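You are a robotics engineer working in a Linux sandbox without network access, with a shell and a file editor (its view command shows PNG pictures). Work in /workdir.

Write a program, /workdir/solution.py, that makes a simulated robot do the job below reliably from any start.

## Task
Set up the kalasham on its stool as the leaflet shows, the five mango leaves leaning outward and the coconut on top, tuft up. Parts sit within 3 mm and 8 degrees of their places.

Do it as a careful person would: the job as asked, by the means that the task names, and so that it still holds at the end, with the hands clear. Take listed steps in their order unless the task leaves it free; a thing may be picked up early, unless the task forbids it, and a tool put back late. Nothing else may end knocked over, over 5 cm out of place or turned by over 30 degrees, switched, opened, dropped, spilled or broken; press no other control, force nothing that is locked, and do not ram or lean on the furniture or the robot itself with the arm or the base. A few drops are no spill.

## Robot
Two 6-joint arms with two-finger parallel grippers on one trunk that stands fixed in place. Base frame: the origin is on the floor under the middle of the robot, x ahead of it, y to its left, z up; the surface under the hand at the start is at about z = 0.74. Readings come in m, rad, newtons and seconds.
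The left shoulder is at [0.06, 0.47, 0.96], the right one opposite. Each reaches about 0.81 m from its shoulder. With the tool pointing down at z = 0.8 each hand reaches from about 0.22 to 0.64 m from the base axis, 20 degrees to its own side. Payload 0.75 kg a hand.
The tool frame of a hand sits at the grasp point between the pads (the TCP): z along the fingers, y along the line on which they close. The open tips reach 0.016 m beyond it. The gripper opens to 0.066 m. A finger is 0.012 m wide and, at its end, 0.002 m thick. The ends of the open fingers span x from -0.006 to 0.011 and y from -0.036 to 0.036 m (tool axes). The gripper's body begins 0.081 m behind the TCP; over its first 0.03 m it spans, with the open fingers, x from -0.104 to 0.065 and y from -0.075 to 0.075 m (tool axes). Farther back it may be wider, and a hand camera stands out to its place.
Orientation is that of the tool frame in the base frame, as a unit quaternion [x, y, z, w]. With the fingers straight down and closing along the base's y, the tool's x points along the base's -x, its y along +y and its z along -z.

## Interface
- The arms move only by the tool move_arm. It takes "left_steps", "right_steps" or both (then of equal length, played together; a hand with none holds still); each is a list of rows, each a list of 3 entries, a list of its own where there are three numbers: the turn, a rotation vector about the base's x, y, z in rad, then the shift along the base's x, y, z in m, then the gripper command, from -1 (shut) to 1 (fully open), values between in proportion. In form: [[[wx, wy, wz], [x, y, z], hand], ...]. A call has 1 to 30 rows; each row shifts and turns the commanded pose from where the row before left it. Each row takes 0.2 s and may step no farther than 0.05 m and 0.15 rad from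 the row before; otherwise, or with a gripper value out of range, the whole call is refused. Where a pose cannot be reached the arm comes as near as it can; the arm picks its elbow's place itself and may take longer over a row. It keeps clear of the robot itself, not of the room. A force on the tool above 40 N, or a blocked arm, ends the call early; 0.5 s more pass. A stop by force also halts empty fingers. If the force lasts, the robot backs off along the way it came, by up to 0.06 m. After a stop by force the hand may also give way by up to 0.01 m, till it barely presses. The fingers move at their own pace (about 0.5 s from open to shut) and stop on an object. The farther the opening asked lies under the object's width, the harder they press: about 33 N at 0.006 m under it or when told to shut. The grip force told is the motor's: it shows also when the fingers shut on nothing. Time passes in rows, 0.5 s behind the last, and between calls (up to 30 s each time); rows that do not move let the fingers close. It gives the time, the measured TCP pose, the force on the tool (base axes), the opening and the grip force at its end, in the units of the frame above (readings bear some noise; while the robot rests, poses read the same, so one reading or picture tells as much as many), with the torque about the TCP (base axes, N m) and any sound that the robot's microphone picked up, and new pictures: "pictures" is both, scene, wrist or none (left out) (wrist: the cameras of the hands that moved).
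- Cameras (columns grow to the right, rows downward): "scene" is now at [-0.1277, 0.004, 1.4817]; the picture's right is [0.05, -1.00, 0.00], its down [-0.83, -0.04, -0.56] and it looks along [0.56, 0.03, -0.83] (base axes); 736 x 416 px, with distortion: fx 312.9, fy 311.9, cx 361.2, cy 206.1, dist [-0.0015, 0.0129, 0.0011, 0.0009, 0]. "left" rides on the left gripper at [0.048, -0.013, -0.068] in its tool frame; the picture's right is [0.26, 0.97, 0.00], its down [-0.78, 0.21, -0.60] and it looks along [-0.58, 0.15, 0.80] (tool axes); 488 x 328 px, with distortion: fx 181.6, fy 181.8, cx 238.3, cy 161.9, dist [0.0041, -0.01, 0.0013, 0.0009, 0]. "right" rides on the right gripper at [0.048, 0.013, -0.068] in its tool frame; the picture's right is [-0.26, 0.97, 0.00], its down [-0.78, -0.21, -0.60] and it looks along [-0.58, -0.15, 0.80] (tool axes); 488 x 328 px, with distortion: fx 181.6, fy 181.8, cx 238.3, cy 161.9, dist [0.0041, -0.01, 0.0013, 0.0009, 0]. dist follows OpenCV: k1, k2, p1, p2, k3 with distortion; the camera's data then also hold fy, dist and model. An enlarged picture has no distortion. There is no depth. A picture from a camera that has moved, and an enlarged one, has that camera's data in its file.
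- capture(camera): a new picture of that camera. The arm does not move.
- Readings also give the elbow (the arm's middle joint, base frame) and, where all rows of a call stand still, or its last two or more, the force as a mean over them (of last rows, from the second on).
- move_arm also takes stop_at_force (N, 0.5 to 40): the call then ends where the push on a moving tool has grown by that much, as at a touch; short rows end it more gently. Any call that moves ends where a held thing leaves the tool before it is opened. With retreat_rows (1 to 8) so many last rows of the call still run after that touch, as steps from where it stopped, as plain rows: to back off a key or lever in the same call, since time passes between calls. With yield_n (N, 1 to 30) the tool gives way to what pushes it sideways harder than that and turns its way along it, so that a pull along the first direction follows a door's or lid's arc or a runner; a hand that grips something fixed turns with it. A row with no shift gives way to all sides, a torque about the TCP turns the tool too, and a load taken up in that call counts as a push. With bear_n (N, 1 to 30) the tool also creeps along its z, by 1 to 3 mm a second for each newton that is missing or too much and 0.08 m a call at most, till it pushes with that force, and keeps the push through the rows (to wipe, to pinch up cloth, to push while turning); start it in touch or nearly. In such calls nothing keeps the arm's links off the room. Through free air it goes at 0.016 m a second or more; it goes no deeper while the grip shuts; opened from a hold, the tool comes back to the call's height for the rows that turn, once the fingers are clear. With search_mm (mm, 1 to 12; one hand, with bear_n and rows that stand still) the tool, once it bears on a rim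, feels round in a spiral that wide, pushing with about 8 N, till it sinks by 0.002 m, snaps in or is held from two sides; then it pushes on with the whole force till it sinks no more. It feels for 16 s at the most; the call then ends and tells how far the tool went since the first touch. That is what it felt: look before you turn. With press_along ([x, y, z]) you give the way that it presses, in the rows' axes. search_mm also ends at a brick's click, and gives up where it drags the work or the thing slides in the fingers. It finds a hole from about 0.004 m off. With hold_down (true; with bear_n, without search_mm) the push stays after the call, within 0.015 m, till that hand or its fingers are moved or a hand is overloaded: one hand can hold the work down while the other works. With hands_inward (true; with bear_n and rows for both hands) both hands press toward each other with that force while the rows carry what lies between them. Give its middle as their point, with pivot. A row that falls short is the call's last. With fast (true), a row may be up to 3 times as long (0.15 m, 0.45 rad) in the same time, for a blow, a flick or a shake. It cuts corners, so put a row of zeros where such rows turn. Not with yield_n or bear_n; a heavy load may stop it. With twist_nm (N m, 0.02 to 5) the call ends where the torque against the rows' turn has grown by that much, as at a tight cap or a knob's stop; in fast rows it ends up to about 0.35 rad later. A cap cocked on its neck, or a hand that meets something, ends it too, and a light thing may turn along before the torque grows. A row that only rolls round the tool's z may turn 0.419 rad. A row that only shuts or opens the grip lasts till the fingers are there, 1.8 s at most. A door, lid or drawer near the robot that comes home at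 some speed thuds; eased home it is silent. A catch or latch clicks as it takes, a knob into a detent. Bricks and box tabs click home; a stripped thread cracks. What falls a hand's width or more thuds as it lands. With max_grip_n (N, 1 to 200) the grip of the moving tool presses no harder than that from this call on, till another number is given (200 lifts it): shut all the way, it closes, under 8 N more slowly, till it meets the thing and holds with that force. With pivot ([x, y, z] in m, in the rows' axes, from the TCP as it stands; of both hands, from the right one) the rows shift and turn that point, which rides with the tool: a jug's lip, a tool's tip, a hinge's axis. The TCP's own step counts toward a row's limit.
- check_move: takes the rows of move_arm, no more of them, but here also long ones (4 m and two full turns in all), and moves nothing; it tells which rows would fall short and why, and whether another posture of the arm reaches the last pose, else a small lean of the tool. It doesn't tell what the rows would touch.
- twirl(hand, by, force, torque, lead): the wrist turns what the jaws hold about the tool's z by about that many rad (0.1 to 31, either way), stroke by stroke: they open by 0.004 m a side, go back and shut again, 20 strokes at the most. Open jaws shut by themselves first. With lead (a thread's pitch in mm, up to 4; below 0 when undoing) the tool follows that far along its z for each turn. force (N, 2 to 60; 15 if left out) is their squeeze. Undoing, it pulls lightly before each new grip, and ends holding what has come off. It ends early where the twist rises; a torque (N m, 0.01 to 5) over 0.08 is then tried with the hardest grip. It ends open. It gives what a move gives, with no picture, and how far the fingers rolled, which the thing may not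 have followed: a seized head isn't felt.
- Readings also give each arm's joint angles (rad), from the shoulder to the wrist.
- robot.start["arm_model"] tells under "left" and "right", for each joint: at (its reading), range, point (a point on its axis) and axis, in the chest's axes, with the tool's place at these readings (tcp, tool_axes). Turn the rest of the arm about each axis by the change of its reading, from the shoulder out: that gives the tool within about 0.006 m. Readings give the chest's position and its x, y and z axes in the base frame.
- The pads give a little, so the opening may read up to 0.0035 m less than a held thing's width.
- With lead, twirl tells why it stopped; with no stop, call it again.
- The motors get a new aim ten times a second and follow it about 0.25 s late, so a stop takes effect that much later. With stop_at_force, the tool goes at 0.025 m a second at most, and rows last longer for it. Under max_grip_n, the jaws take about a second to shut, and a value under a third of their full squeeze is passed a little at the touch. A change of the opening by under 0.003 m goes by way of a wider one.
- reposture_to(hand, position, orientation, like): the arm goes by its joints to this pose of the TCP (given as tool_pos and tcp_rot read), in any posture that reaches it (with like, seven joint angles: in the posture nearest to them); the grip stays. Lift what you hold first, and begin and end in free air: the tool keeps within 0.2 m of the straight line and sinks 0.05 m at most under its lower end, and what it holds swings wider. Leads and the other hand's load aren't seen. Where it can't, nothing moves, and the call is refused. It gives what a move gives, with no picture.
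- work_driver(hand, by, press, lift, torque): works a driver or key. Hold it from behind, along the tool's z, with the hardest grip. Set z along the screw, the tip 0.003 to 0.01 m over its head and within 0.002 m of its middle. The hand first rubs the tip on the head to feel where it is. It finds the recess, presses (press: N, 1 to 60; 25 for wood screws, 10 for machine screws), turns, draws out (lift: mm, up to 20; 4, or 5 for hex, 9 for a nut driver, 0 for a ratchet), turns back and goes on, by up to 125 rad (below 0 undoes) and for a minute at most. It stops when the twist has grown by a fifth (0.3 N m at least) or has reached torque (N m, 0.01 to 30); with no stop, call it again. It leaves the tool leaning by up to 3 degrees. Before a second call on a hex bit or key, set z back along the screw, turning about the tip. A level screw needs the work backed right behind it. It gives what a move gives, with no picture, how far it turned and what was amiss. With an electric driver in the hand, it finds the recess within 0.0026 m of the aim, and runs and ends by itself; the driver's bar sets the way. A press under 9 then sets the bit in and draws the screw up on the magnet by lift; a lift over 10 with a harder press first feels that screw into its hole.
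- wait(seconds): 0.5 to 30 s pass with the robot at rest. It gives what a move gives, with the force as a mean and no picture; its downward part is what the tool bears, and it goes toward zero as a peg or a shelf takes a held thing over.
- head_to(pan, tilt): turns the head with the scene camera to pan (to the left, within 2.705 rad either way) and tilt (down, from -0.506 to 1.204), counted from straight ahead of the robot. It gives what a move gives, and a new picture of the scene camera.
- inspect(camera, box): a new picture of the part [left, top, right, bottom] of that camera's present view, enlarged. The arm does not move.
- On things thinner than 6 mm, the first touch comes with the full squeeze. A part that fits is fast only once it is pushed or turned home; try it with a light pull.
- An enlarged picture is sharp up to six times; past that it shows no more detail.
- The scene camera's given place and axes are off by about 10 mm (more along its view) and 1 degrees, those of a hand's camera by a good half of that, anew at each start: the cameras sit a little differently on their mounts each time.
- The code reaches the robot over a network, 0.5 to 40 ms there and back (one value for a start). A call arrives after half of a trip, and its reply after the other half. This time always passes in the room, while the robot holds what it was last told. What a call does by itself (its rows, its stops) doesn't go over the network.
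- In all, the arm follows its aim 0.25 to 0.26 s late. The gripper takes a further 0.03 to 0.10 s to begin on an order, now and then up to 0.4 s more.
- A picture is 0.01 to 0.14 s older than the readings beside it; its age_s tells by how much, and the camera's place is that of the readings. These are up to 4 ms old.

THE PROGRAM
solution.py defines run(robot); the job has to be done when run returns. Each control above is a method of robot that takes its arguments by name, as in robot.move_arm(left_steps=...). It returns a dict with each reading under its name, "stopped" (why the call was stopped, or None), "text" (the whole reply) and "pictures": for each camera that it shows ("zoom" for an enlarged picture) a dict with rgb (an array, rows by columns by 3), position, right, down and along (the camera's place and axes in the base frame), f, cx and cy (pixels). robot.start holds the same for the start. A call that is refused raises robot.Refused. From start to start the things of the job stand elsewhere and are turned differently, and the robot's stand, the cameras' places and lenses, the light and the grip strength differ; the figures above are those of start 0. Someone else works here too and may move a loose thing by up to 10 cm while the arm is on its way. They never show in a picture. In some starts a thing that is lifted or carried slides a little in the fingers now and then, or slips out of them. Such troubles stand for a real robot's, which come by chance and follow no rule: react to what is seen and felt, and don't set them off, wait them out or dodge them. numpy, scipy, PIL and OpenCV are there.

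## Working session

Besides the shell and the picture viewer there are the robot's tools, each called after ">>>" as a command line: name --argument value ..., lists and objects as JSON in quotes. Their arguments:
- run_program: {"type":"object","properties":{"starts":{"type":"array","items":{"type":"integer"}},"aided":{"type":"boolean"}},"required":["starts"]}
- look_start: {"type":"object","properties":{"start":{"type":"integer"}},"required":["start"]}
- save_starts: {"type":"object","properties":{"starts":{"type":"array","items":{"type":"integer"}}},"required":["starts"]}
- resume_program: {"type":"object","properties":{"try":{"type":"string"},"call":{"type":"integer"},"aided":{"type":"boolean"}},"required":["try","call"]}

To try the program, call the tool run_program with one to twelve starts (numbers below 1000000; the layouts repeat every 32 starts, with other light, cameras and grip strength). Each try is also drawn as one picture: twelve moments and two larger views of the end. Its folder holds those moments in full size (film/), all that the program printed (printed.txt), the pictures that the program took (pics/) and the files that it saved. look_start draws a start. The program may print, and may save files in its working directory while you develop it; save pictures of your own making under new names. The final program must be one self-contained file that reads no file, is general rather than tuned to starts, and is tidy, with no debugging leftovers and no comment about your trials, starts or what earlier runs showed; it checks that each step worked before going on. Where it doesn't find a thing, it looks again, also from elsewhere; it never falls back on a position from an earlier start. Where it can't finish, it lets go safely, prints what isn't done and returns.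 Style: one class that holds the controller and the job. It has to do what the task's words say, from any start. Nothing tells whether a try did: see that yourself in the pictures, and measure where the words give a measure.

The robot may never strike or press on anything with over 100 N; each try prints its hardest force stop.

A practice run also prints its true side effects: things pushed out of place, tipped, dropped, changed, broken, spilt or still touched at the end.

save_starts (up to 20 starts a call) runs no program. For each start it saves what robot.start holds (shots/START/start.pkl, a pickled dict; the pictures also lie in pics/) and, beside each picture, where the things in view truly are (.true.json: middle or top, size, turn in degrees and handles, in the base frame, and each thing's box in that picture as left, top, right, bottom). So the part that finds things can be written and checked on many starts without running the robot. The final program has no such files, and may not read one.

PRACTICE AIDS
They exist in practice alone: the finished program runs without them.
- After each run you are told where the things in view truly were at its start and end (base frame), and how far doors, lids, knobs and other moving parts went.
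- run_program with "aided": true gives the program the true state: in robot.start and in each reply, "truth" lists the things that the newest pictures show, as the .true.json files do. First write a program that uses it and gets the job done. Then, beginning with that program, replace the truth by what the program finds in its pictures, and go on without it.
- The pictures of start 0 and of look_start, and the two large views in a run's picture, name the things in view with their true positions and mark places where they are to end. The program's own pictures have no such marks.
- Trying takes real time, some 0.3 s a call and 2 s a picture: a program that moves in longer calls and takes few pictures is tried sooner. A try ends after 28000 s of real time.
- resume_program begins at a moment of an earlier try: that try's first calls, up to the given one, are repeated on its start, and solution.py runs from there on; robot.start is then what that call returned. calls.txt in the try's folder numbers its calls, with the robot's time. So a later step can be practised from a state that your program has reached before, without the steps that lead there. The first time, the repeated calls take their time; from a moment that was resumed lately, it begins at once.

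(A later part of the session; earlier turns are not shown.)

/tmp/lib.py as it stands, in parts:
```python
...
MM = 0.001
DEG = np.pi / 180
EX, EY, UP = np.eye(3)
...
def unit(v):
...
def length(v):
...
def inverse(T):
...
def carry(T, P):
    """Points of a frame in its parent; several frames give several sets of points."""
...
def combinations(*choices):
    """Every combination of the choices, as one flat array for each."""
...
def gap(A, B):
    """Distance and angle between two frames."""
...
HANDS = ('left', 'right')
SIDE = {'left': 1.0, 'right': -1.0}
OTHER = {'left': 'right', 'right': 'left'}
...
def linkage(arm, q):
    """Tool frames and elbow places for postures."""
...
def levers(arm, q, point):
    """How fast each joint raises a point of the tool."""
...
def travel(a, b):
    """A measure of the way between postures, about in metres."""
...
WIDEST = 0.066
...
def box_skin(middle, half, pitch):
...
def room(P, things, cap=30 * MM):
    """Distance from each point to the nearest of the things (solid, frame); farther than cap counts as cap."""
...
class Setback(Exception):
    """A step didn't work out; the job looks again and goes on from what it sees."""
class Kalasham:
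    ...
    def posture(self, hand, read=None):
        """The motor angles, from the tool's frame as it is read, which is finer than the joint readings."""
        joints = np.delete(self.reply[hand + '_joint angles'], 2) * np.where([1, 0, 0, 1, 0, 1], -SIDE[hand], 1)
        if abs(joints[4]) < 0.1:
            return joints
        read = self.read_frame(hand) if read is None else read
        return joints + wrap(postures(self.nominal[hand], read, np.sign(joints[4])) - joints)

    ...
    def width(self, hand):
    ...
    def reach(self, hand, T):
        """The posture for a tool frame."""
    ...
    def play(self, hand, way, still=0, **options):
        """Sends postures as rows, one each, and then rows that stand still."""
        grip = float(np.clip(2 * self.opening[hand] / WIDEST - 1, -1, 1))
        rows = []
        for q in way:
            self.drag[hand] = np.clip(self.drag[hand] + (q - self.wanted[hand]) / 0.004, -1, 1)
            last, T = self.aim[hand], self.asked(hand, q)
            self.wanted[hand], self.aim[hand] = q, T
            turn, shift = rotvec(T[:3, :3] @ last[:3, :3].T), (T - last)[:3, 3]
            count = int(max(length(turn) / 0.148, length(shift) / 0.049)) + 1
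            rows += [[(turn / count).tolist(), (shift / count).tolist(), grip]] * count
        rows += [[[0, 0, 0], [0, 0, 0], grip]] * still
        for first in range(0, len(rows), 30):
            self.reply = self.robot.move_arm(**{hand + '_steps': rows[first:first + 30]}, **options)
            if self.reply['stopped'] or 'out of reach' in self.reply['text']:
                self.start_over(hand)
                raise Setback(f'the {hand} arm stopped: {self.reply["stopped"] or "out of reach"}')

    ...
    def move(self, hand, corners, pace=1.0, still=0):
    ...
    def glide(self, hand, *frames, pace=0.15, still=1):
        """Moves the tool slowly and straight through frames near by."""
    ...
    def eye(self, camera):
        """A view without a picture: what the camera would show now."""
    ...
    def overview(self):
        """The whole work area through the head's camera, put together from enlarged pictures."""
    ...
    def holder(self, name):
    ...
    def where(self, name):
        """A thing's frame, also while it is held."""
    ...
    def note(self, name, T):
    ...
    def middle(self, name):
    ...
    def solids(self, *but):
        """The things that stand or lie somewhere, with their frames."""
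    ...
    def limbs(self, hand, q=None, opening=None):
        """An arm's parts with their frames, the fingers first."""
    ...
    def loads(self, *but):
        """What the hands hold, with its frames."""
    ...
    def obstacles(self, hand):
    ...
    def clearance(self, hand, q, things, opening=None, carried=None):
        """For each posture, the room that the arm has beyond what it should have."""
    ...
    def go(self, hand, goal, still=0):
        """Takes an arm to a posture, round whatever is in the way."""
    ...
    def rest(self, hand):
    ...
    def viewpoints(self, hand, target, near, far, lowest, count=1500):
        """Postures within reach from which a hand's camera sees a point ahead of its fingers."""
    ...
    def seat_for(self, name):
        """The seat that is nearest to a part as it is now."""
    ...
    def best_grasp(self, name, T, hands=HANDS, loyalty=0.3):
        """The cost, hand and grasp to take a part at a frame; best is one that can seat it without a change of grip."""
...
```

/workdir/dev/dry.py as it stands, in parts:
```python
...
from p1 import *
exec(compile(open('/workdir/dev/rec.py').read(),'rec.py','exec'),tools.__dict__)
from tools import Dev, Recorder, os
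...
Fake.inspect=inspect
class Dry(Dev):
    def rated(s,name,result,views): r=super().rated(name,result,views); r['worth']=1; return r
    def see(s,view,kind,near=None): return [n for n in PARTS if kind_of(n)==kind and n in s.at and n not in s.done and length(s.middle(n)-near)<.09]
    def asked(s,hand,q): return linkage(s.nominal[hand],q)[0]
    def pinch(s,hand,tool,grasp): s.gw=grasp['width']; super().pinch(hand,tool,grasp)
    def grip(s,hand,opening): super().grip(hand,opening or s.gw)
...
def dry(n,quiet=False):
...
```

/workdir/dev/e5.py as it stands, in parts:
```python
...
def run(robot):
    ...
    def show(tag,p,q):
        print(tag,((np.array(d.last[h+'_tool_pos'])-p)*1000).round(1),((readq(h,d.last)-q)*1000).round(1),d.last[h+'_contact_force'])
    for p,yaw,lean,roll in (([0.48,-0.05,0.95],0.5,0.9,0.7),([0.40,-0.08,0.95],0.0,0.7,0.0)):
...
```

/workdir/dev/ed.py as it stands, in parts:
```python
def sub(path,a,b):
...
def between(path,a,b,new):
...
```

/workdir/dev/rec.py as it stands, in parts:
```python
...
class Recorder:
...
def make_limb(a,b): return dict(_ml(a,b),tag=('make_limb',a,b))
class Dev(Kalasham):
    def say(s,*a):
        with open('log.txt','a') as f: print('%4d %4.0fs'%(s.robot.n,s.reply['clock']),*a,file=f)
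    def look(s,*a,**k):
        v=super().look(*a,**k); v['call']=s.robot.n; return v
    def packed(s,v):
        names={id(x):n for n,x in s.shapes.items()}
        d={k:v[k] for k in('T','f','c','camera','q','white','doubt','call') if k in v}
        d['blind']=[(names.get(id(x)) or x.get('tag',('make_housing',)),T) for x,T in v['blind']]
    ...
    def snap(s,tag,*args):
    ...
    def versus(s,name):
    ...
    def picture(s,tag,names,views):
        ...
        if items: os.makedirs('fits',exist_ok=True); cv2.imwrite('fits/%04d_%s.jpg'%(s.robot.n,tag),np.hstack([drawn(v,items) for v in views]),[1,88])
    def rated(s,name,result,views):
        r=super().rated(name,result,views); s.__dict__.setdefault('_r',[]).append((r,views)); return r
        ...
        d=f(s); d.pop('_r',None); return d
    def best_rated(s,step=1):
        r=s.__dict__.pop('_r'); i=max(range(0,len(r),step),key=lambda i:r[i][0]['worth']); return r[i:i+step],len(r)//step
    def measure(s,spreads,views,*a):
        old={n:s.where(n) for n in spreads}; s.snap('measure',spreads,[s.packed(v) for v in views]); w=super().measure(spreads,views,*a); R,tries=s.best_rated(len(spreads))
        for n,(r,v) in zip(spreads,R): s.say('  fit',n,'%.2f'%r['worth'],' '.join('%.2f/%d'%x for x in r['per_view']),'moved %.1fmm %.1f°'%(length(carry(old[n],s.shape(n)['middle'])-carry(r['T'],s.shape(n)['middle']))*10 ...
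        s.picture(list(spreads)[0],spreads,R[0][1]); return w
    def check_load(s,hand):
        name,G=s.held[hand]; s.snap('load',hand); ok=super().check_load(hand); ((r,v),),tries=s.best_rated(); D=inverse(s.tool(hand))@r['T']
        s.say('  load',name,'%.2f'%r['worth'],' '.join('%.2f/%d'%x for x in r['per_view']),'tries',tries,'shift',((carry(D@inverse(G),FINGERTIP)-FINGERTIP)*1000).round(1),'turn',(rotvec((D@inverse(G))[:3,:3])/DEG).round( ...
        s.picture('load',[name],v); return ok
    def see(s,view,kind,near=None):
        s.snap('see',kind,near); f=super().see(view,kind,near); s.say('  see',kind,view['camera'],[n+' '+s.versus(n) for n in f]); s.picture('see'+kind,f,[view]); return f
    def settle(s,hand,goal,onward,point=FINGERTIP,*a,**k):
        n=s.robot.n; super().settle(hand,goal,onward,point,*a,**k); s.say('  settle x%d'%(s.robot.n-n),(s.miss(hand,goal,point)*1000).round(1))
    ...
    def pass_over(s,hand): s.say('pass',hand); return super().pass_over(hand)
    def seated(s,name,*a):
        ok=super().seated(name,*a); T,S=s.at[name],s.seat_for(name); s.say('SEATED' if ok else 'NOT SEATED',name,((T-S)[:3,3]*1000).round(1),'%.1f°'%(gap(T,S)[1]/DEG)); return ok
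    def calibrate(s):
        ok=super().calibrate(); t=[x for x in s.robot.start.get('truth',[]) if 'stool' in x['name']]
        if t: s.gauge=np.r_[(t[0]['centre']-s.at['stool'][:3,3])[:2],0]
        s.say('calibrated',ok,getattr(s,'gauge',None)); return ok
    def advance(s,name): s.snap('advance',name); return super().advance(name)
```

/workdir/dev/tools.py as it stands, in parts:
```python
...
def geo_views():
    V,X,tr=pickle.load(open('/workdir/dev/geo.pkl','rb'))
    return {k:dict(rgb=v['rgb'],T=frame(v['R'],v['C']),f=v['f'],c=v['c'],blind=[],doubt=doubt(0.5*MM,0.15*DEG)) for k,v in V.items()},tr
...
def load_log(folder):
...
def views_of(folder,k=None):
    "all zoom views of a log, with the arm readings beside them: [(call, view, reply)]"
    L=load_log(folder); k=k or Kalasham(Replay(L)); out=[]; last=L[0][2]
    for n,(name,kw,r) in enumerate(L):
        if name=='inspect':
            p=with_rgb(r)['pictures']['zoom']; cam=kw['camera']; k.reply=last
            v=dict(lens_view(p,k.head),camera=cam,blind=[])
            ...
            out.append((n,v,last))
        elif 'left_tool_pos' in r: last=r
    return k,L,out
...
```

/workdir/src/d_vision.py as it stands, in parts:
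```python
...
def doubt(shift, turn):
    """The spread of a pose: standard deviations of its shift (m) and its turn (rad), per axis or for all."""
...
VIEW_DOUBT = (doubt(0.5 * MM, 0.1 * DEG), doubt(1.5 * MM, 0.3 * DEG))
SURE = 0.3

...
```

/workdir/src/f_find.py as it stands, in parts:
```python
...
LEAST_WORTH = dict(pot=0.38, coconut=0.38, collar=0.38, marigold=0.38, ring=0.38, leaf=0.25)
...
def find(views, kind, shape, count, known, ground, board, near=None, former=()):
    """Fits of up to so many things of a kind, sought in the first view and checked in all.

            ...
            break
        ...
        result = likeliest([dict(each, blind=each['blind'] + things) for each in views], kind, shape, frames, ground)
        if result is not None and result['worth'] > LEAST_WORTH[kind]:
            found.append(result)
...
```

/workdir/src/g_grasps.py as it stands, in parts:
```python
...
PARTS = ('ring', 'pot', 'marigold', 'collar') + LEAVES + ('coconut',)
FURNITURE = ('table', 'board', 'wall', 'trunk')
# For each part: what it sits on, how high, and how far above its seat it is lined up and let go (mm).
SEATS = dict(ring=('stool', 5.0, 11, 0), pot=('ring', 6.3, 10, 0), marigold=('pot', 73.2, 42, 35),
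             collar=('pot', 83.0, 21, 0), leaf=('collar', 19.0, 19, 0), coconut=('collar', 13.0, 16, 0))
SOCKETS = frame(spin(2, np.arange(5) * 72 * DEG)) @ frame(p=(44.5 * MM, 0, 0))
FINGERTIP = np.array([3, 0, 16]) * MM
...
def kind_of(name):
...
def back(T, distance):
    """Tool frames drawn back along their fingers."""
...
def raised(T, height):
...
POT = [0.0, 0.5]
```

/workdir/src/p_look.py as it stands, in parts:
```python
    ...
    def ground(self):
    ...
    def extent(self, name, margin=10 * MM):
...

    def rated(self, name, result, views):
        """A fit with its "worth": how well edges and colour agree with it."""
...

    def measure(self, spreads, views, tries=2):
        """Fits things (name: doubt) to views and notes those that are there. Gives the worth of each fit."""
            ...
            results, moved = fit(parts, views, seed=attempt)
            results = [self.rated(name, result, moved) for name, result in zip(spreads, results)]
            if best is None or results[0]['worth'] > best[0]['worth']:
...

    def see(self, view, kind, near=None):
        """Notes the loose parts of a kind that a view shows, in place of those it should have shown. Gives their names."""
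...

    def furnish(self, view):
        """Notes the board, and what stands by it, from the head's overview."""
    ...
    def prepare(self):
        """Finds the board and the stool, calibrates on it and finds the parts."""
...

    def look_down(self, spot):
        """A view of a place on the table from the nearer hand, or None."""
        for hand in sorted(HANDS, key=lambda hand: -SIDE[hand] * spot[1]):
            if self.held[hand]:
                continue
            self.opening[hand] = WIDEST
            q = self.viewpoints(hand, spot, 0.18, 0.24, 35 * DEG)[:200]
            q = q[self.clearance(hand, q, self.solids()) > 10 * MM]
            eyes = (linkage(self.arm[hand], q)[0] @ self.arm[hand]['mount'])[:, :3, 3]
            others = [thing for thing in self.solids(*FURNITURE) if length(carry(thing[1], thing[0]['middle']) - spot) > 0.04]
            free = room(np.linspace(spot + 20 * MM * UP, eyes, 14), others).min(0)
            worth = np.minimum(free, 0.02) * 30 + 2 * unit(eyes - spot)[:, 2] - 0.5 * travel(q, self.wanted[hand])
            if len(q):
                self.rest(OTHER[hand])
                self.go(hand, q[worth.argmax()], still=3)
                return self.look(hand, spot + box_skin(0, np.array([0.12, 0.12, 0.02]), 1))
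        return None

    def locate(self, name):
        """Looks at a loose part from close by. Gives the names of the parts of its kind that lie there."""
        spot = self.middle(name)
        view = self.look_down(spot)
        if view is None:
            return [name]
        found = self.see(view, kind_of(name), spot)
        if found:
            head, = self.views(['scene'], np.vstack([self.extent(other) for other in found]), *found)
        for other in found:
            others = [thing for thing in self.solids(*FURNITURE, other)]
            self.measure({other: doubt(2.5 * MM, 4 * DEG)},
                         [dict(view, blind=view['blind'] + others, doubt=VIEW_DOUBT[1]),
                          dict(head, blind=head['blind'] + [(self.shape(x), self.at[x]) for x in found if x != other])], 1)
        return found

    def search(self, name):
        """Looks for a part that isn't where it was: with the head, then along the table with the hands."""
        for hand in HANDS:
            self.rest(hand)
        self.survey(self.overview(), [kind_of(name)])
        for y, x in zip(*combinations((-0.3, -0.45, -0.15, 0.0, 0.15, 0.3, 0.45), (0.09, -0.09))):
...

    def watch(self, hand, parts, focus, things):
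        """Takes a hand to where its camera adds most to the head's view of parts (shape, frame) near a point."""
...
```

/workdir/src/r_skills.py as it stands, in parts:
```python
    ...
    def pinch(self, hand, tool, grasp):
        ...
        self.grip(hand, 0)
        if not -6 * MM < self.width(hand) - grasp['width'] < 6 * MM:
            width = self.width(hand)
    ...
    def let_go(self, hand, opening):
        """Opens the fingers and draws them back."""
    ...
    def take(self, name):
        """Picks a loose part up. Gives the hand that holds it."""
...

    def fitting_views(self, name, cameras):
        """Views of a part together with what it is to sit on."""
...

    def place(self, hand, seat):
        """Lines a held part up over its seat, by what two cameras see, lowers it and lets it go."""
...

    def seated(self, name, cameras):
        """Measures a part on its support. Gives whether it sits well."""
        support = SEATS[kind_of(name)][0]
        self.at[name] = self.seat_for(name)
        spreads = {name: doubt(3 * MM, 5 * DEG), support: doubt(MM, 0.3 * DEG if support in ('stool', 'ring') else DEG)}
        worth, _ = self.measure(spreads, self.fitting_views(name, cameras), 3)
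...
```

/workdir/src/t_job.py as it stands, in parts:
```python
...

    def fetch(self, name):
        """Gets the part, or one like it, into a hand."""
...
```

```bash
cd /workdir; export OMP_NUM_THREADS=1 OPENBLAS_NUM_THREADS=1; cat > /tmp/a.py <<'E'
import sys; sys.path.insert(0,'/workdir/dev')
from tools import *
for run in ('012_start39','012_start32','012_start37','012_start41'):
    L=load_log('runs/'+run)
    import re
    txt=open('runs/'+run+'/printed.txt').read()
    i=txt.index('place'); j=txt.index('SEATED')
    print(run); print('\n'.join(l for l in txt[i:j].split('\n') if 'settle' in l or 'grip' in l or 'fit ring' in l))
    n=int([l for l in txt[i:j].split('\n') if 'grip' in l][0].split()[0])
    h='left' if 'left' in txt[i:i+12] else 'right'
    for c in range(n-5,n+1):
        name,kw,r=L[c]
        if name=='move_arm': print(c,len(kw.get(h+'_steps',[])),'sum',(np.sum([s[1] for s in kw.get(h+'_steps',[])],0)*1000).round(1),'pos',np.round(np.array(r[h+'_tool_pos'])*1000,1),'F',r[h+'_contact_force'],np.round(r[h+'_joint angles'],3))
E
python3 /tmp/a.py
```

```text
012_start39
  71  175s   settle x1 [0.5 0.1 0.6]
  73  175s   fit ring 0.68 0.84/35 0.74/100 moved 1.3mm 4.9° err[-1  1  1] tilt 5/5
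  75  180s   settle x2 [-0.3 -0.4 -1.4]
  77  180s   fit ring 0.73 0.99/15 0.83/116 moved 0.7mm 1.2° err[-1  0  0] tilt 1/1
  79  185s   grip left miss [ 0.6 -2.7  5.4] -> [ 1.3 -4.   5.7] w 15.3 F 0.0 lean 10
  82  187s   fit ring 0.65 0.72/94 0.74/122 moved 3.3mm 6.7° err[0 0 0] tilt 7/7
74 10 sum [ -0.2  -1.  -13.1] pos [437.3   6.1 808.5] F [-9.0, 8.7, -1.1] [0.86  0.923 0.    0.948 0.093 1.089 2.665]
75 8 sum [ 1.  -2.   3.7] pos [438.    3.6 810.6] F [4.1, -5.1, -1.8] [0.862 0.92  0.    0.949 0.094 1.079 2.67 ]
78 6 sum [ 1.7 -1.6 -7.4] pos [438.7   1.4 807.5] F [-4.4, 6.6, 1.5] [0.866 0.942 0.    0.915 0.089 1.098 2.676]
79 5 sum [0 0 0] pos [439.4   0.  807.8] F [-6.8, 9.6, 0.9] [0.866 0.949 0.    0.902 0.089 1.107 2.677]
012_start32
  82  192s   settle x1 [0.3 2.2 1.8]
  84  192s   fit ring 0.76 0.80/29 0.80/105 moved 0.6mm 1.4° err[-1  0  0] tilt 2/1
  88  202s   settle x4 [-0.2  0.5  1.2]
  90  202s   fit ring 0.81 0.85/35 0.84/102 moved 0.4mm 0.3° err[0 0 0] tilt 0/1
  92  206s   grip right miss [-0.4  0.3  0. ] -> [-0.6 -1.2 -0.3] w 15.9 F 0.0 lean 15
  95  208s   fit ring 0.75 0.74/76 0.78/129 moved 0.9mm 0.5° err[ 0 -1  0] tilt 1/0
87 8 sum [-0.5 -0.1 -0.6] pos [464.5 -10.1 817. ] F [0.4, 2.2, 1.6] [0.81  0.901 0.    0.981 0.147 0.988 2.618]
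88 8 sum [-1.1 -0.5 -1. ] pos [462.4 -10.3 816.6] F [0.8, 1.1, 1.5] [0.813 0.897 0.    0.991 0.143 0.983 2.623]
91 6 sum [ -0.4   1.1 -10.9] pos [462.5 -10.3 804.6] F [-1.1, 0.3, 2.0] [0.813 0.915 0.    0.995 0.145 0.962 2.621]
92 5 sum [0 0 0] pos [462.4 -11.7 804.3] F [-3.1, -4.5, 0.9] [0.813 0.916 0.    0.995 0.141 0.967 2.621]
012_start37
  66  162s   settle x2 [ 0.4 -0.3 -0.1]
  68  162s   fit ring 0.70 0.74/27 0.73/103 moved 1.0mm 0.8° err[0 0 0] tilt 1/1
  72  171s   settle x4 [-0.3  0.2 -1.7]
  74  171s   fit ring 0.78 0.81/30 0.81/106 moved 0.3mm 0.7° err[0 0 0] tilt 0/0
  76  175s   grip right miss [ 1.1 -0.2  0.1] -> [ 1.6 -0.4  0.1] w 15.6 F 0.1 lean 15
  79  177s   fit ring 0.68 0.70/69 0.69/117 moved 1.4mm 0.5° err[0 0 1] tilt 0/0
71 8 sum [0.4 0.5 0.2] pos [453.4 -28.2 809.5] F [-3.8, -2.8, -0.9] [0.787 0.871 0.    1.061 0.201 1.004 2.621]
72 8 sum [0.6 0.5 1.1] pos [454.1 -27.  809.6] F [-6.5, -5.2, -0.4] [0.789 0.874 0.    1.054 0.195 1.005 2.628]
75 6 sum [ 0.8  2.7 -8.9] pos [455.9 -27.2 800.4] F [-3.0, -3.8, 0.3] [0.789 0.895 0.    1.045 0.188 0.997 2.637]
76 5 sum [0 0 0] pos [456.3 -27.4 800.4] F [-8.0, -6.6, -0.6] [0.789 0.895 0.    1.044 0.185 0.995 2.641]
012_start41
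  69  163s   settle x1 [-0.2  1.8  1.8]
  71  163s   fit ring 0.72 0.69/37 0.77/123 moved 0.3mm 0.9° err[-1  0  1] tilt 1/0
  73  168s   settle x2 [ 0.6 -0.1  0.5]
  75  168s   fit ring 0.70 0.77/43 0.73/123 moved 0.6mm 1.0° err[-1  0  0] tilt 1/1
  77  172s   grip right miss [-0.1 -1.  -0.8] -> [ 0.9 -1.5 -0.9] w 15.6 F 0.1 lean 14
  80  174s   fit ring 0.65 0.69/84 0.64/135 moved 1.5mm 0.2° err[-1  0  0] tilt 0/0
72 7 sum [ -0.4   0.3 -13.5] pos [495.1 -45.8 813.4] F [1.6, 1.8, 1.2] [0.75  0.897 0.    0.993 0.082 0.991 2.532]
73 8 sum [-0.7 -1.7 -3.4] pos [495.1 -47.8 810.6] F [1.6, 1.7, 1.1] [0.745 0.906 0.    0.986 0.087 1.005 2.524]
76 6 sum [-0.5  3.6 -8.2] pos [494.5 -48.3 799. ] F [-7.3, -8.0, 1.7] [0.75  0.93  0.    0.974 0.073 1.007 2.531]
77 5 sum [0 0 0] pos [495.5 -48.7 799. ] F [-2.8, -3.0, 1.2] [0.75  0.93  0.    0.974 0.066 1.004 2.532]
```

```bash
cd /workdir; export OMP_NUM_THREADS=1 OPENBLAS_NUM_THREADS=1; cat > /tmp/e.py <<'E'
import sys; sys.path.insert(0,'/workdir/dev')
from ed import *
between('p_look.py','    def rated(self','    def measure(','')
sub('p_look.py',"results = [self.rated(name, result, moved) for name, result in zip(spreads, results)]","results = [rated(kind_of(name), self.shape(name), result, moved) for name, result in zip(spreads, results)]")
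sub('p_look.py',"def measure(self, spreads, views, tries=2):","def measure(self, spreads, views, tries=3):")
between('p_look.py','    def see(self','    def furnish(','''    def see(self, views, kind, near=None):
        """Notes the loose parts of a kind that views show, in place of those they should have shown. Gives their names."""
        loose = [name for name in PARTS if kind_of(name) == kind and name not in self.done and not self.holder(name)]
        former = [self.at.pop(name) for name in loose
                  if name in self.at and (near is None or kind != 'leaf' or length(self.middle(name) - near) < 0.09)]
        missing = [name for name in loose if name not in self.at]
        known = self.solids(*FURNITURE) + self.loads()
        found = find(views, kind, self.shapes[kind], len(missing), known, self.ground(), self.at['board'], near, former)
        for name, result in zip(missing, found):
            self.note(name, result['T'])
        return missing[:len(found)]

    def survey(self, view, kinds=('coconut', 'pot', 'collar', 'marigold', 'ring', 'leaf')):
        view = dict(view, T=self.head, white=self.white['scene'])
        for kind in kinds:
            self.see([view], kind)

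''')
between('p_look.py','    def look_down(','    def watch(','''    def look_down(self, spot):
        """Views of a place on the table: from the nearer hand if one can see it, and from the head."""
        points = spot + box_skin(0, np.array([0.12, 0.12, 0.02]), 1)
        for hand in HANDS:
            self.rest(hand)
        views = [dict(self.look('scene', points), doubt=VIEW_DOUBT[0])]
        for hand in sorted(HANDS, key=lambda hand: -SIDE[hand] * spot[1]):
            if self.held[hand]:
                continue
            self.opening[hand] = WIDEST
            q = self.viewpoints(hand, spot, 0.18, 0.24, 35 * DEG)[:200]
            q = q[self.clearance(hand, q, self.obstacles(hand)) > 10 * MM]
            eyes = (linkage(self.arm[hand], q)[0] @ self.arm[hand]['mount'])[:, :3, 3]
            others = [thing for thing in self.solids(*FURNITURE) if length(carry(thing[1], thing[0]['middle']) - spot) > 0.04]
            free = room(np.linspace(spot + 20 * MM * UP, eyes, 14), others).min(0)
            worth = np.minimum(free, 0.02) * 30 + 2 * unit(eyes - spot)[:, 2] - 0.5 * travel(q, self.wanted[hand])
            if len(q):
                self.go(hand, q[worth.argmax()], still=3)
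                return [dict(self.look(hand, points), doubt=VIEW_DOUBT[1])] + views
        return views

    def locate(self, name):
        """Looks at a loose part from close by. Gives the names of the parts of its kind that lie there."""
        spot = self.middle(name)
        return self.see(self.look_down(spot), kind_of(name), spot)

    def search(self, name):
        """Looks for a part that isn't where it was: with the head, then along the table with the hands."""
        for hand in HANDS:
            self.rest(hand)
        self.survey(self.overview(), [kind_of(name)])
        for y, x in zip(*combinations((-0.3, -0.45, -0.15, 0.0, 0.15, 0.3, 0.45), (0.09, -0.09))):
            if any(kind_of(other) == kind_of(name) and other in self.at and other not in self.done for other in PARTS):
                return
            spot = carry(self.at['board'], (x, y, 0))
            self.see(self.look_down(spot), kind_of(name), spot)
        raise Setback(f'the {kind_of(name)} is not to be found')

''')
sub('f_find.py',"result['worth'] > LEAST_WORTH[kind]:","result['worth'] > LEAST_WORTH[kind] * (0.5 if kind == 'leaf' and len(views) == 1 else 1):")
sub('d_vision.py','SURE = 0.3','SURE = 0.45')
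sub('g_grasps.py',"ring=('stool', 5.0, 11, 0)","ring=('stool', 4.5, 11, 0)")
sub('r_skills.py',"self.rated(name, result, moved)","rated(kind_of(name), shape, result, moved)")
sub('r_skills.py',"if not -6 * MM < self.width(hand) - grasp['width'] < 6 * MM:","if abs(self.width(hand) - grasp['width']) > 6 * MM or self.width(hand) < (grasp['width'] - 2 * MM) / 2:")
between('r_skills.py','    def place(self','    def seated(','''    def shoulder_lift(self, hand, q, point):
        """The change of posture by which the shoulder alone raises a point of the tool by a metre."""
        return np.eye(6)[1] / levers(self.arm[hand], q, point)[1]

    def measure_on(self, name, cameras, shift, turn):
        """Measures a part together with what it is to sit on. Gives whether both were made out."""
        support = SEATS[kind_of(name)][0]
        views = self.views(cameras, np.vstack([self.extent(name, 8 * MM), self.extent(support, 5 * MM)]), name, support)
        spreads = {name: doubt(shift, turn), support: doubt(1.5 * MM, 0.3 * DEG if support in ('stool', 'ring') else DEG)}
        return min(self.measure(spreads, views)) > SURE

    def misfit(self, name):
        """How far, and by what angle, a part is off its seat."""
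        T, seat = self.where(name), self.seat_for(name)
        return max(length(carry(T, P) - carry(seat, P)) for P in (0 * UP, self.shape(name)['middle'])), gap(T, seat)[1]

    def place(self, hand, seat):
        """Lines a held part up over its seat, by what two cameras see, lowers it and lets it go."""
        name, watcher = self.held[hand][0], OTHER[hand]
        shape = self.shape(name)
        support, _, above, drop = SEATS[kind_of(name)]
        foot = UP * shape['skin'][:, 2].min()

        def tool_at(height):
            return raised(seat, height * MM) @ inverse(self.held[hand][1])

        self.go(hand, self.reach(hand, tool_at(above + 30)), still=2)
        arm = [limb for height in (above + 30, drop) for limb in self.limbs(hand, self.reach(hand, tool_at(height)))]
        arm += self.limbs(hand, self.reach(hand, back(tool_at(drop), 45 * MM)))[1:]
        parts = [(shape, raised(seat, above * MM)), (self.shape(support), self.at[support])]
        focus = carry(raised(seat, (above - 4) * MM), foot)
        cameras = ('scene', watcher) if self.watch(watcher, parts, focus, self.solids(support) + arm) else ('scene', hand)
        for attempt in range(9):
            # The shoulder alone makes the entry, as the other joints would stick and slip on the way.
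            point, entry = carry(self.held[hand][1], foot), self.reach(hand, tool_at(above - 5))
            lift = self.shoulder_lift(hand, entry, point)
            hover = raised(linkage(self.arm[hand], entry + 5 * MM * lift)[0], 0 if attempt else 14 * MM)
            self.settle(hand, hover, tool_at(drop), point, (0.8 if attempt else 2.5) * MM)
            if not self.measure_on(name, cameras, *((1.5 * MM, 2 * DEG) if attempt else (2.5 * MM, 4 * DEG))):
                raise Setback(f'the {kind_of(name)} and the {support} cannot be made out together')
            seat = self.seat_for(name)
            height = (carry(self.where(name), foot) - carry(seat, foot))[2] - (above - 5) * MM
            entering = linkage(self.arm[hand], self.posture(hand) - height * lift)[0] @ self.held[hand][1]
            aside = length((carry(entering, foot) - carry(seat, foot))[:2])
            if not attempt or max(aside / (0.8 * MM), gap(entering, seat)[1] / LEAN[kind_of(name)]) > 0.85 + 0.15 * attempt:
                continue
            dipped = self.wanted[hand] - (height + min(3, above - 5 - drop) * MM) * lift
            down = self.reach(hand, raised(linkage(self.arm[hand], dipped)[0], -(max(above - 8 - drop, 0) + 1) * MM))
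            self.move(hand, [dipped, down], 0.1, still=2)
            if drop or (self.measure_on(name, cameras, 2 * MM, 3 * DEG) and self.misfit(name)[0] < 2.2 * MM):
                self.let_go(hand, self.width(hand) + 10 * MM)
                return cameras
            self.glide(hand, raised(linkage(self.arm[hand], down)[0], (above + 3) * MM))
        raise Setback(f'the {kind_of(name)} does not go into its place')

''')
between('r_skills.py','    def fitting_views(','    def shoulder_lift(','')
between('r_skills.py','    def seated(',None,'''    def seated(self, name, cameras):
        """Measures a part on its support. Gives whether it sits well."""
        self.at[name] = self.seat_for(name)
        return self.measure_on(name, cameras, 3 * MM, 5 * DEG) and all(np.less(self.misfit(name), (2.5 * MM, 5 * DEG)))
''')
sub('g_grasps.py',"SOCKETS =","# By how much it may lean as it is set in.\nLEAN = dict(ring=2.5 * DEG, pot=1.0 * DEG, marigold=3 * DEG, collar=2 * DEG, leaf=2.5 * DEG, coconut=1.5 * DEG)\nSOCKETS =")
between('t_job.py','    def fetch(','    def advance(','''    def on_stool(self, name):
        return length((self.middle(name) - self.at['stool'][:3, 3])[:2]) < 0.1 and self.middle(name)[2] > self.at['stool'][2, 3]

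    def easiest(self, names):
        return min(names, key=lambda name: self.best_grasp(name, self.at[name])[0]) if len(names) > 1 else names[0]

    def fetch(self, name):
        """Gets the part, or one like it, into a hand."""
        alike = [other for other in PARTS if kind_of(other) == kind_of(name) and other not in self.done]
        if not any(other in self.at for other in alike):
            self.search(name)
        known = [other for other in alike if other in self.at]
        known = [other for other in known if self.on_stool(other)] or self.locate(self.easiest(known))
        if not known:
            raise Setback(f'the {kind_of(name)} is not where it was')
        self.take(self.easiest(known))

''')
# harness
R='/workdir/dev/rec.py'
between(R,"    def rated(s,name","    def measure(",'''    def best_rated(s,step=1):
        r=RATED[:]; RATED.clear(); i=max(range(0,len(r),step),key=lambda i:r[i][0]['worth']); return r[i:i+step],len(r)//step
''')
sub(R,"class Dev(","RATED=[]; _rated=rated\ndef rated(kind,shape,result,views):\n    r=_rated(kind,shape,result,views); RATED.append((r,views)); return r\nclass Dev(")
sub(R,"old={n:s.where(n) for n in spreads};","RATED.clear(); old={n:s.where(n) for n in spreads};")
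sub(R,"name,G=s.held[hand]; s.snap('load',hand);","RATED.clear(); name,G=s.held[hand]; s.snap('load',hand);")
between(R,"    def see(s","    def settle(",'''    def see(s,views,kind,near=None):
        RATED.clear(); s.snap('see',[s.packed(v) for v in views],kind,near); f=super().see(views,kind,near)
        w=lambda n:max([r['worth'] for r,_ in RATED if length(carry(r['T'],s.shape(n)['middle'])-s.middle(n))<1e-5],default=0)
        s.say('  see',kind,views[0]['camera'],[n+' %.2f '%w(n)+s.versus(n) for n in f]); s.picture('see'+kind,f,views); return f
    def misfit(s,name):
        m=super().misfit(name); T,S=s.where(name),s.seat_for(name); s.say('  misfit',name,((T-S)[:3,3]*1000).round(1),'%.1fmm %.1f°'%(m[0]*1000,m[1]/DEG)); return m
''')
between(R,"        ok=super().seated(name,*a);","    def calibrate(","        ok=super().seated(name,*a); s.say('SEATED' if ok else 'NOT SEATED',name); return ok\n")
D='/workdir/dev/dry.py'
sub(D,"    def rated(s,name,result,views): r=super().rated(name,result,views); r['worth']=1; return r\n","")
sub(D,"class Dry(","tools._rated=lambda kind,shape,result,views:dict(result,worth=1)\nclass Dry(")
sub(D,"def see(s,view,kind","def see(s,views,kind")
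E
python3 /tmp/e.py; cat > dev/t1.py <<'E'
def run(robot):
    POT[:]=[0,3] if int(robot.start['pictures']['scene']['f']*100)%2 else [3,0]
    k=Dev(Recorder(robot)); t0=time.process_time(); k.prepare(); fails=0
    while fails<3 and len(k.done)<10:
        try: k.advance([n for n in PARTS if n not in k.done][0])
        except Setback as e: k.say('SETBACK',e); fails+=1
    k.say('cpu',time.process_time()-t0); print('done',k.done)
E
dev/build.sh t1; rm -f /tmp/dry/log.txt; python3 dev/dry.py 0; tail -25 /tmp/dry/log.txt
```

```text
0 done 10 clock 429 calls 310 cpu 21 pass 0 put 0
 277  384s   grip left miss [ 0.  0. -0.] -> [ 0.  0. -0.] w 12.0 F 0.0 lean 67
 280  386s   fit leaf3 1.00 1.00/25 1.00/25 moved 0.0mm 0.0° err[ 93  71 196] tilt 0/55
 280  386s   fit collar 1.00 1.00/25 1.00/25 moved 0.0mm 0.0° err[ 68 208 124] tilt 0/0
 280  386s   misfit leaf3 [0. 0. 0.] 0.0mm 0.0°
 280  386s SEATED leaf3
 285  401s approach left coconut w28 tip [  2.   8. 114.] cost 0.0
 288  404s   fit coconut 1.00 1.00/25 1.00/25 moved 0.0mm 0.0° err[ 88 135  -9] tilt 0/0
 289  405s   settle x1 [ 0. -0. -0.]
 291  408s   grip left miss [0. 0. 0.] -> [0. 0. 0.] w 28.0 F 0.0 lean 60
 294  410s   load coconut 1.00 1.00/25 1.00/25 tries 1 shift [ 0.  0. -0.] turn [-0.  0.  0.] w 28.0 err[ 88 135  51] tilt 0/0
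 294  410s place left coconut
 298  423s   settle x1 [-0. -0.  0.]
 300  423s   fit coconut 1.00 1.00/25 1.00/25 moved 0.0mm 0.0° err[-103 -172  167] tilt 0/0
 300  423s   fit collar 1.00 1.00/25 1.00/25 moved 0.0mm 0.0° err[ 68 208 124] tilt 0/0
 301  425s   settle x1 [0. 0. 0.]
 303  425s   fit coconut 1.00 1.00/25 1.00/25 moved 0.0mm 0.0° err[-103 -172  153] tilt 0/0
 303  425s   fit collar 1.00 1.00/25 1.00/25 moved 0.0mm 0.0° err[ 68 208 124] tilt 0/0
 306  426s   fit coconut 1.00 1.00/25 1.00/25 moved 0.0mm 0.0° err[-103 -172  136] tilt 0/0
 306  426s   fit collar 1.00 1.00/25 1.00/25 moved 0.0mm 0.0° err[ 68 208 124] tilt 0/0
 306  426s   misfit coconut [-0.2  0.3 -1. ] 1.0mm 0.3°
 307  427s   grip left miss [-0. -0. -0.] -> [-0. -0. -0.] w 38.0 F 0.0 lean 60
 310  429s   fit coconut 1.00 1.00/25 1.00/25 moved 0.0mm 0.0° err[-103 -172  137] tilt 0/0
 310  429s   fit collar 1.00 1.00/25 1.00/25 moved 0.0mm 0.0° err[ 68 208 124] tilt 0/0
 310  429s   misfit coconut [0. 0. 0.] 0.0mm 0.0°
 310  429s SEATED coconut
```

>>> run_program --starts '[32,37,39,41]' --aided true

```text
start 32: the program ran to its end; ended at 349 s after 203 calls; force stops 0; side effects: none; picture: runs/013_start32/film.png
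truly, at the start (base frame, m): kalasham stool middle [0.497, -0.019, 0.764], turned -34.0 degrees; brass pot ring middle [0.333, 0.012, 0.759], turned 84.0 degrees; kalasham pot middle [0.525, 0.152, 0.798], turned 9.0 degrees; marigold ring middle [0.447, 0.361, 0.757], turned 4.0 degrees; brass leaf collar middle [0.376, -0.211, 0.765], turned -7.0 degrees; enamel mango leaf middle [0.553, -0.17, 0.797], turned 0.0 degrees; enamel mango leaf middle [0.428, -0.329, 0.751], turned 30.0 degrees; enamel mango leaf middle [0.583, -0.234, 0.751], turned -39.0 degrees; enamel mango leaf middle [0.611, -0.469, 0.741], turned -56.0 degrees; enamel mango leaf middle [0.577, -0.376, 0.746], turned -20.0 degrees; turmeric coconut middle [0.687, 0.288, 0.808], turned -59.0 degrees; red felt board middle [0.5, -0.01, 0.753], turned -90.0 degrees
truly, at the end (base frame, m): kalasham stool middle [0.494, -0.015, 0.764], turned -34.0 degrees; brass pot ring middle [0.493, -0.014, 0.783], turned 29.0 degrees; kalasham pot middle [0.492, -0.014, 0.835], turned 7.0 degrees; marigold ring middle [0.447, 0.361, 0.757], turned 4.0 degrees; brass leaf collar middle [0.376, -0.211, 0.765], turned -7.0 degrees; enamel mango leaf middle [0.553, -0.17, 0.797], turned 0.0 degrees; enamel mango leaf middle [0.428, -0.329, 0.751], turned 30.0 degrees; enamel mango leaf middle [0.583, -0.234, 0.751], turned -39.0 degrees; enamel mango leaf middle [0.611, -0.469, 0.741], turned -56.0 degrees; enamel mango leaf middle [0.577, -0.376, 0.746], turned -20.0 degrees; turmeric coconut middle [0.687, 0.288, 0.808], turned -59.0 degrees; red felt board middle [0.5, -0.01, 0.753], turned -90.0 degrees; kalasham leaflet middle [0.811, -0.059, 0.873], turned -97.0 degrees
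done ['ring']

start 37: the program ran to its end; ended at 358 s after 183 calls; force stops 0; side effects: none; picture: runs/013_start37/film.png
truly, at the start (base frame, m): kalasham stool middle [0.484, -0.027, 0.764], turned -91.0 degrees; brass pot ring middle [0.298, 0.051, 0.76], turned 1.0 degrees; kalasham pot middle [0.534, 0.166, 0.798], turned -75.0 degrees; marigold ring middle [0.313, 0.262, 0.757], turned -90.0 degrees; brass leaf collar middle [0.349, -0.222, 0.765], turned -5.0 degrees; enamel mango leaf middle [0.503, -0.179, 0.767], turned 127.0 degrees; enamel mango leaf middle [0.326, -0.035, 0.747], turned -9.0 degrees; enamel mango leaf middle [0.529, -0.244, 0.751], turned -52.0 degrees; enamel mango leaf middle [0.566, -0.37, 0.751], turned -97.0 degrees; enamel mango leaf middle [0.391, -0.335, 0.75], turned -180.0 degrees; turmeric coconut middle [0.45, 0.318, 0.817], turned -154.0 degrees; red felt board middle [0.454, -0.027, 0.753], turned -91.0 degrees
truly, at the end (base frame, m): kalasham stool middle [0.484, -0.028, 0.764], turned -91.0 degrees; brass pot ring middle [0.483, -0.028, 0.783], turned -26.0 degrees; kalasham pot middle [0.483, -0.028, 0.835], turned -155.0 degrees; marigold ring middle [0.313, 0.262, 0.757], turned -90.0 degrees; brass leaf collar middle [0.349, -0.222, 0.765], turned -5.0 degrees; enamel mango leaf middle [0.503, -0.179, 0.767], turned 127.0 degrees; enamel mango leaf middle [0.326, -0.035, 0.747], turned -9.0 degrees; enamel mango leaf middle [0.529, -0.244, 0.751], turned -52.0 degrees; enamel mango leaf middle [0.566, -0.37, 0.751], turned -97.0 degrees; enamel mango leaf middle [0.391, -0.335, 0.75], turned -180.0 degrees; turmeric coconut middle [0.45, 0.318, 0.817], turned -154.0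 degrees; red felt board middle [0.454, -0.027, 0.753], turned -91.0 degrees; kalasham leaflet middle [0.752, -0.045, 0.873], turned -87.0 degrees
done ['ring']

start 39: the program ran to its end; ended at 372 s after 216 calls; force stops 0; side effects: none; picture: runs/013_start39/film.png
truly, at the start (base frame, m): kalasham stool middle [0.471, 0.012, 0.764], turned 88.0 degrees; brass pot ring middle [0.389, 0.204, 0.76], turned -50.0 degrees; kalasham pot middle [0.522, 0.176, 0.798], turned -90.0 degrees; marigold ring middle [0.371, 0.363, 0.757], turned 142.0 degrees; brass leaf collar middle [0.369, -0.175, 0.765], turned -90.0 degrees; enamel mango leaf middle [0.41, -0.286, 0.751], turned -72.0 degrees; enamel mango leaf middle [0.335, -0.048, 0.751], turned -80.0 degrees; enamel mango leaf middle [0.453, -0.411, 0.754], turned 70.0 degrees; enamel mango leaf middle [0.541, -0.445, 0.742], turned -28.0 degrees; enamel mango leaf middle [0.548, -0.115, 0.751], turned 168.0 degrees; turmeric coconut middle [0.592, 0.385, 0.817], turned -22.0 degrees; red felt board middle [0.453, 0.001, 0.753], turned -90.0 degrees
truly, at the end (base frame, m): kalasham stool middle [0.471, 0.013, 0.764], turned 88.0 degrees; brass pot ring middle [0.47, 0.015, 0.783], turned 9.0 degrees; kalasham pot middle [0.469, 0.015, 0.835], turned -87.0 degrees; marigold ring middle [0.371, 0.363, 0.757], turned 142.0 degrees; brass leaf collar middle [0.369, -0.175, 0.765], turned -90.0 degrees; enamel mango leaf middle [0.409, -0.286, 0.751], turned -72.0 degrees; enamel mango leaf middle [0.335, -0.048, 0.751], turned -80.0 degrees; enamel mango leaf middle [0.453, -0.411, 0.754], turned 70.0 degrees; enamel mango leaf middle [0.541, -0.445, 0.742], turned -28.0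 degrees; enamel mango leaf middle [0.548, -0.115, 0.751], turned 168.0 degrees; turmeric coconut middle [0.592, 0.385, 0.817], turned -22.0 degrees; red felt board middle [0.453, 0.001, 0.753], turned -90.0 degrees; kalasham leaflet middle [0.742, -0.02, 0.873], turned -90.0 degrees
done ['ring']

start 41: the program ran to its end; ended at 348 s after 190 calls; force stops 0; side effects: none; picture: runs/013_start41/film.png
truly, at the start (base frame, m): kalasham stool middle [0.53, -0.06, 0.764], turned -91.0 degrees; brass pot ring middle [0.347, -0.008, 0.76], turned 119.0 degrees; kalasham pot middle [0.544, 0.089, 0.798], turned -163.0 degrees; marigold ring middle [0.43, 0.294, 0.757], turned -111.0 degrees; brass leaf collar middle [0.341, -0.218, 0.765], turned -161.0 degrees; enamel mango leaf middle [0.545, -0.229, 0.751], turned 144.0 degrees; enamel mango leaf middle [0.546, -0.407, 0.748], turned 137.0 degrees; enamel mango leaf middle [0.535, -0.495, 0.741], turned -148.0 degrees; enamel mango leaf middle [0.44, -0.374, 0.751], turned 160.0 degrees; enamel mango leaf middle [0.624, -0.365, 0.751], turned -125.0 degrees; turmeric coconut middle [0.653, 0.23, 0.817], turned -12.0 degrees; red felt board middle [0.5, -0.06, 0.753], turned -91.0 degrees
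truly, at the end (base frame, m): kalasham stool middle [0.528, -0.062, 0.764], turned -90.0 degrees; brass pot ring middle [0.528, -0.064, 0.783], turned 101.0 degrees; kalasham pot middle [0.527, -0.064, 0.835], turned -117.0 degrees; marigold ring middle [0.43, 0.294, 0.757], turned -111.0 degrees; brass leaf collar middle [0.341, -0.218, 0.765], turned -161.0 degrees; enamel mango leaf middle [0.545, -0.229, 0.751], turned 144.0 degrees; enamel mango leaf middle [0.546, -0.407, 0.748], turned 137.0 degrees; enamel mango leaf middle [0.535, -0.495, 0.741], turned -148.0 degrees; enamel mango leaf middle [0.44, -0.374, 0.751], turned 160.0 degrees; enamel mango leaf middle [0.624, -0.365, 0.751], turned -125.0 degrees; turmeric coconut middle [0.653, 0.23, 0.817], turned -12.0 degrees; red felt board middle [0.501, -0.06, 0.753], turned -91.0 degrees; kalasham leaflet middle [0.814, -0.109, 0.873], turned -94.0 degrees
done ['ring']
```

```bash
cd /workdir; cut -c1-150 runs/013_start32/log.txt | sed -n '8,90p'
```

```text
  54  128s   see ring left ['ring 0.62 err[ 0  2 -1] tilt 12/13']
  55  134s approach right ring w7 tip [-25. -20.   1.] cost 0.3
  58  138s   fit ring 0.57 0.65/101 0.67/98 moved 0.9mm 2.4° err[ 0  2 -1] tilt 12/13
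  60  144s   settle x2 [-0.5  0.8 -0.1]
  62  148s   grip right miss [-0.8 -0.   0.4] -> [-0.1  2.1  0.8] w 6.0 F 27.1 lean 9
  65  150s   load ring 0.69 0.73/71 0.78/46 tries 1 shift [ 1.2 -0.3  0.1] turn [ 1.  1. -2.] w 6.0 err[0 2 0] tilt 11/11
  65  150s place right ring
  69  164s   settle x2 [-0.4 -0.   0.3]
  71  164s   fit ring 0.70 0.84/30 0.71/103 moved 0.4mm 0.6° err[-1  0  1] tilt 1/1
  71  164s   fit stool 0.74 0.73/159 0.76/150 moved 0.5mm 0.2° err[0 0 0] tilt 0/0
  72  167s   settle x1 [ 0.  -0.4 -0.5]
  74  167s   fit ring 0.79 0.93/30 0.80/106 moved 0.4mm 0.5° err[-1  0  0] tilt 1/1
  74  167s   fit stool 0.71 0.74/141 0.69/172 moved 0.2mm 0.1° err[0 0 0] tilt 0/0
  77  170s   fit ring 0.79 0.78/17 0.82/86 moved 1.1mm 0.3° err[ 1 -1  0] tilt 0/0
  77  170s   fit stool 0.79 0.79/128 0.79/151 moved 1.0mm 0.1° err[0 0 0] tilt 0/0
  77  170s   misfit ring [-0.8 -0.4  0. ] 0.9mm 0.2°
  78  172s   grip right miss [-0.4 -0.5  0. ] -> [-0.3 -0.2 -0.3] w 15.7 F 0.1 lean 14
  81  174s   fit ring 0.77 0.77/71 0.80/118 moved 1.4mm 0.5° err[ 0 -1  0] tilt 0/0
  81  174s   fit stool 0.77 0.75/168 0.79/163 moved 0.7mm 0.1° err[0 0 0] tilt 0/0
  81  174s   misfit ring [-0.6 -0.8 -0.3] 1.1mm 0.5°
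  81  174s SEATED ring
  86  188s   see pot left ['pot 0.83 err[2 0 0] tilt 0/0']
  86  188s approach left pot w4 tip [-7. 26. 91.] cost 0.0
  89  193s   fit pot 0.81 0.89/158 0.88/190 moved 1.1mm 0.3° err[ 2 -1  1] tilt 0/0
  90  196s   settle x1 [-0.   0.7  0.3]
  92  200s   grip left miss [-0.7  1.8 -0.9] -> [ 1.1 -0.5  1.7] w 2.4 F 27.2 lean 38
  95  202s   load pot 0.80 0.82/105 0.86/170 tries 1 shift [0.2 1.  1.2] turn [-5. -1.  1.] w 1.8 err[2 0 1] tilt 6/6
  95  202s place left pot
  99  215s   settle x2 [ 0.1 -0.2  1.4]
 101  215s   fit pot 0.79 0.88/168 0.72/104 moved 1.0mm 0.3° err[-1  0  0] tilt 0/0
 101  215s   fit ring 0.61 0.79/73 0.58/100 moved 0.3mm 0.1° err[ 0 -1  0] tilt 0/0
 103  220s   settle x2 [-0.1  0.3 -0.6]
 105  220s   fit pot 0.74 0.85/166 0.65/114 moved 0.3mm 0.1° err[-1  0  0] tilt 0/0
 105  220s   fit ring 0.71 0.79/54 0.73/63 moved 0.6mm 0.0° err[ 0 -1  0] tilt 0/0
 108  223s   fit pot 0.67 0.83/166 0.59/151 moved 0.4mm 0.4° err[ 0 -1  0] tilt 0/0
 108  223s   fit ring 0.70 0.87/18 0.68/32 moved 0.1mm 0.0° err[ 0 -1  0] tilt 0/0
 108  223s   misfit pot [-1.2 -0.2 -0.7] 1.4mm 0.3°
 109  225s   grip left miss [-0.4 -0.1 -0.1] -> [-0.4 -0.1 -0.4] w 11.8 F 0.0 lean 43
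 112  227s   fit pot 0.76 0.85/190 0.74/160 moved 3.1mm 0.2° err[0 0 1] tilt 0/0
 112  227s   fit ring 0.76 0.89/11 0.77/29 moved 0.2mm 0.0° err[0 0 0] tilt 0/0
 112  227s   misfit pot [-1.3  0.3 -2.9] 3.1mm 0.2°
 112  227s NOT SEATED pot
 112  227s SETBACK the pot does not sit well
 113  231s approach left pot w4 tip [-7. 26. 91.] cost 0.0
 116  233s   fit pot 0.85 0.91/157 0.84/190 moved 0.6mm 0.4° err[ 0 -1  1] tilt 0/0
 118  238s   settle x2 [ 0.3 -0.8 -0.2]
 120  242s   grip left miss [-0.4  0.7 -0.7] -> [ 0.6 -1.4  2. ] w 2.2 F 27.2 lean 38
 123  244s   load pot 0.79 0.85/105 0.79/167 tries 1 shift [0.2 1.  1.2] turn [-5. -2.  1.] w 1.6 err[0 0 1] tilt 6/6
 123  244s place left pot
 127  256s   settle x2 [0.5 0.5 0.5]
 129  256s   fit pot 0.79 0.87/168 0.77/93 moved 1.1mm 0.3° err[ 0 -1  0] tilt 0/0
 129  256s   fit ring 0.67 0.76/68 0.67/79 moved 2.3mm 0.0° err[ 0  0 -1] tilt 0/0
 132  263s   settle x3 [0.4 0.2 0.5]
 134  263s   fit pot 0.71 0.84/166 0.60/99 moved 0.3mm 0.2° err[-1 -1  0] tilt 0/0
 134  263s   fit ring 0.72 0.77/56 0.76/63 moved 0.6mm 0.0° err[0 0 0] tilt 0/0
 137  265s   fit pot 0.72 0.84/166 0.66/111 moved 0.4mm 0.3° err[0 0 0] tilt 0/0
 137  265s   fit ring 0.68 0.83/17 0.67/27 moved 0.3mm 0.0° err[ 0  0 -1] tilt 0/0
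 137  265s   misfit pot [-0.7 -0.3 -2.3] 2.5mm 0.4°
 140  272s   settle x2 [ 0.4 -0.4 -0.2]
 142  272s   fit pot 0.73 0.86/166 0.61/99 moved 0.5mm 0.2° err[ 0 -1  0] tilt 1/1
 142  272s   fit ring 0.72 0.82/55 0.72/63 moved 0.2mm 0.0° err[ 0  0 -1] tilt 0/0
 145  274s   fit pot 0.73 0.85/166 0.66/112 moved 0.7mm 0.3° err[0 0 0] tilt 0/0
 145  274s   fit ring 0.72 0.88/20 0.70/32 moved 0.2mm 0.0° err[ 0  0 -1] tilt 0/0
 145  274s   misfit pot [ 0.7  0.2 -1.6] 1.8mm 0.2°
 146  276s   grip left miss [ 0.3 -0.1 -0.8] -> [-0.1 -0.1 -1.7] w 11.8 F 0.2 lean 43
 149  278s   fit pot 0.75 0.84/190 0.72/113 moved 3.0mm 0.0° err[0 0 0] tilt 0/0
 149  278s   fit ring 0.69 0.87/18 0.66/30 moved 0.1mm 0.0° err[ 0  0 -1] tilt 0/0
 149  278s   misfit pot [ 0.4  0.3 -2.9] 3.0mm 0.0°
 149  278s NOT SEATED pot
 149  278s SETBACK the pot does not sit well
 150  283s approach left pot w4 tip [-7. 26. 91.] cost 0.0
 153  284s   fit pot 0.85 0.92/154 0.84/190 moved 0.8mm 0.3° err[1 0 1] tilt 0/0
 154  287s   settle x1 [-0.3  0.5  1.8]
 156  291s   grip left miss [ 0.4 -0.2  2.1] -> [ 0.7 -1.9  3.7] w 2.1 F 27.0 lean 38
 159  294s   load pot 0.80 0.87/105 0.81/169 tries 1 shift [0.3 1.  1.1] turn [-5. -1.  1.] w 1.7 err[0 0 1] tilt 5/5
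 159  294s place left pot
 163  307s   settle x2 [ 0.6 -0.1 -1.8]
 165  307s   fit pot 0.77 0.88/168 0.68/115 moved 0.9mm 0.4° err[-1  0  0] tilt 0/0
 165  307s   fit ring 0.62 0.78/68 0.56/85 moved 2.0mm 0.0° err[ 1 -1 -1] tilt 0/0
 168  314s   settle x3 [0.5 0.2 0.1]
 170  314s   fit pot 0.72 0.83/166 0.67/134 moved 0.6mm 0.1° err[-1  0  0] tilt 0/1
 170  314s   fit ring 0.68 0.80/56 0.64/69 moved 0.5mm 0.0° err[ 1  0 -1] tilt 0/0
 171  316s   settle x1 [-0.2 -0.   0.3]
```

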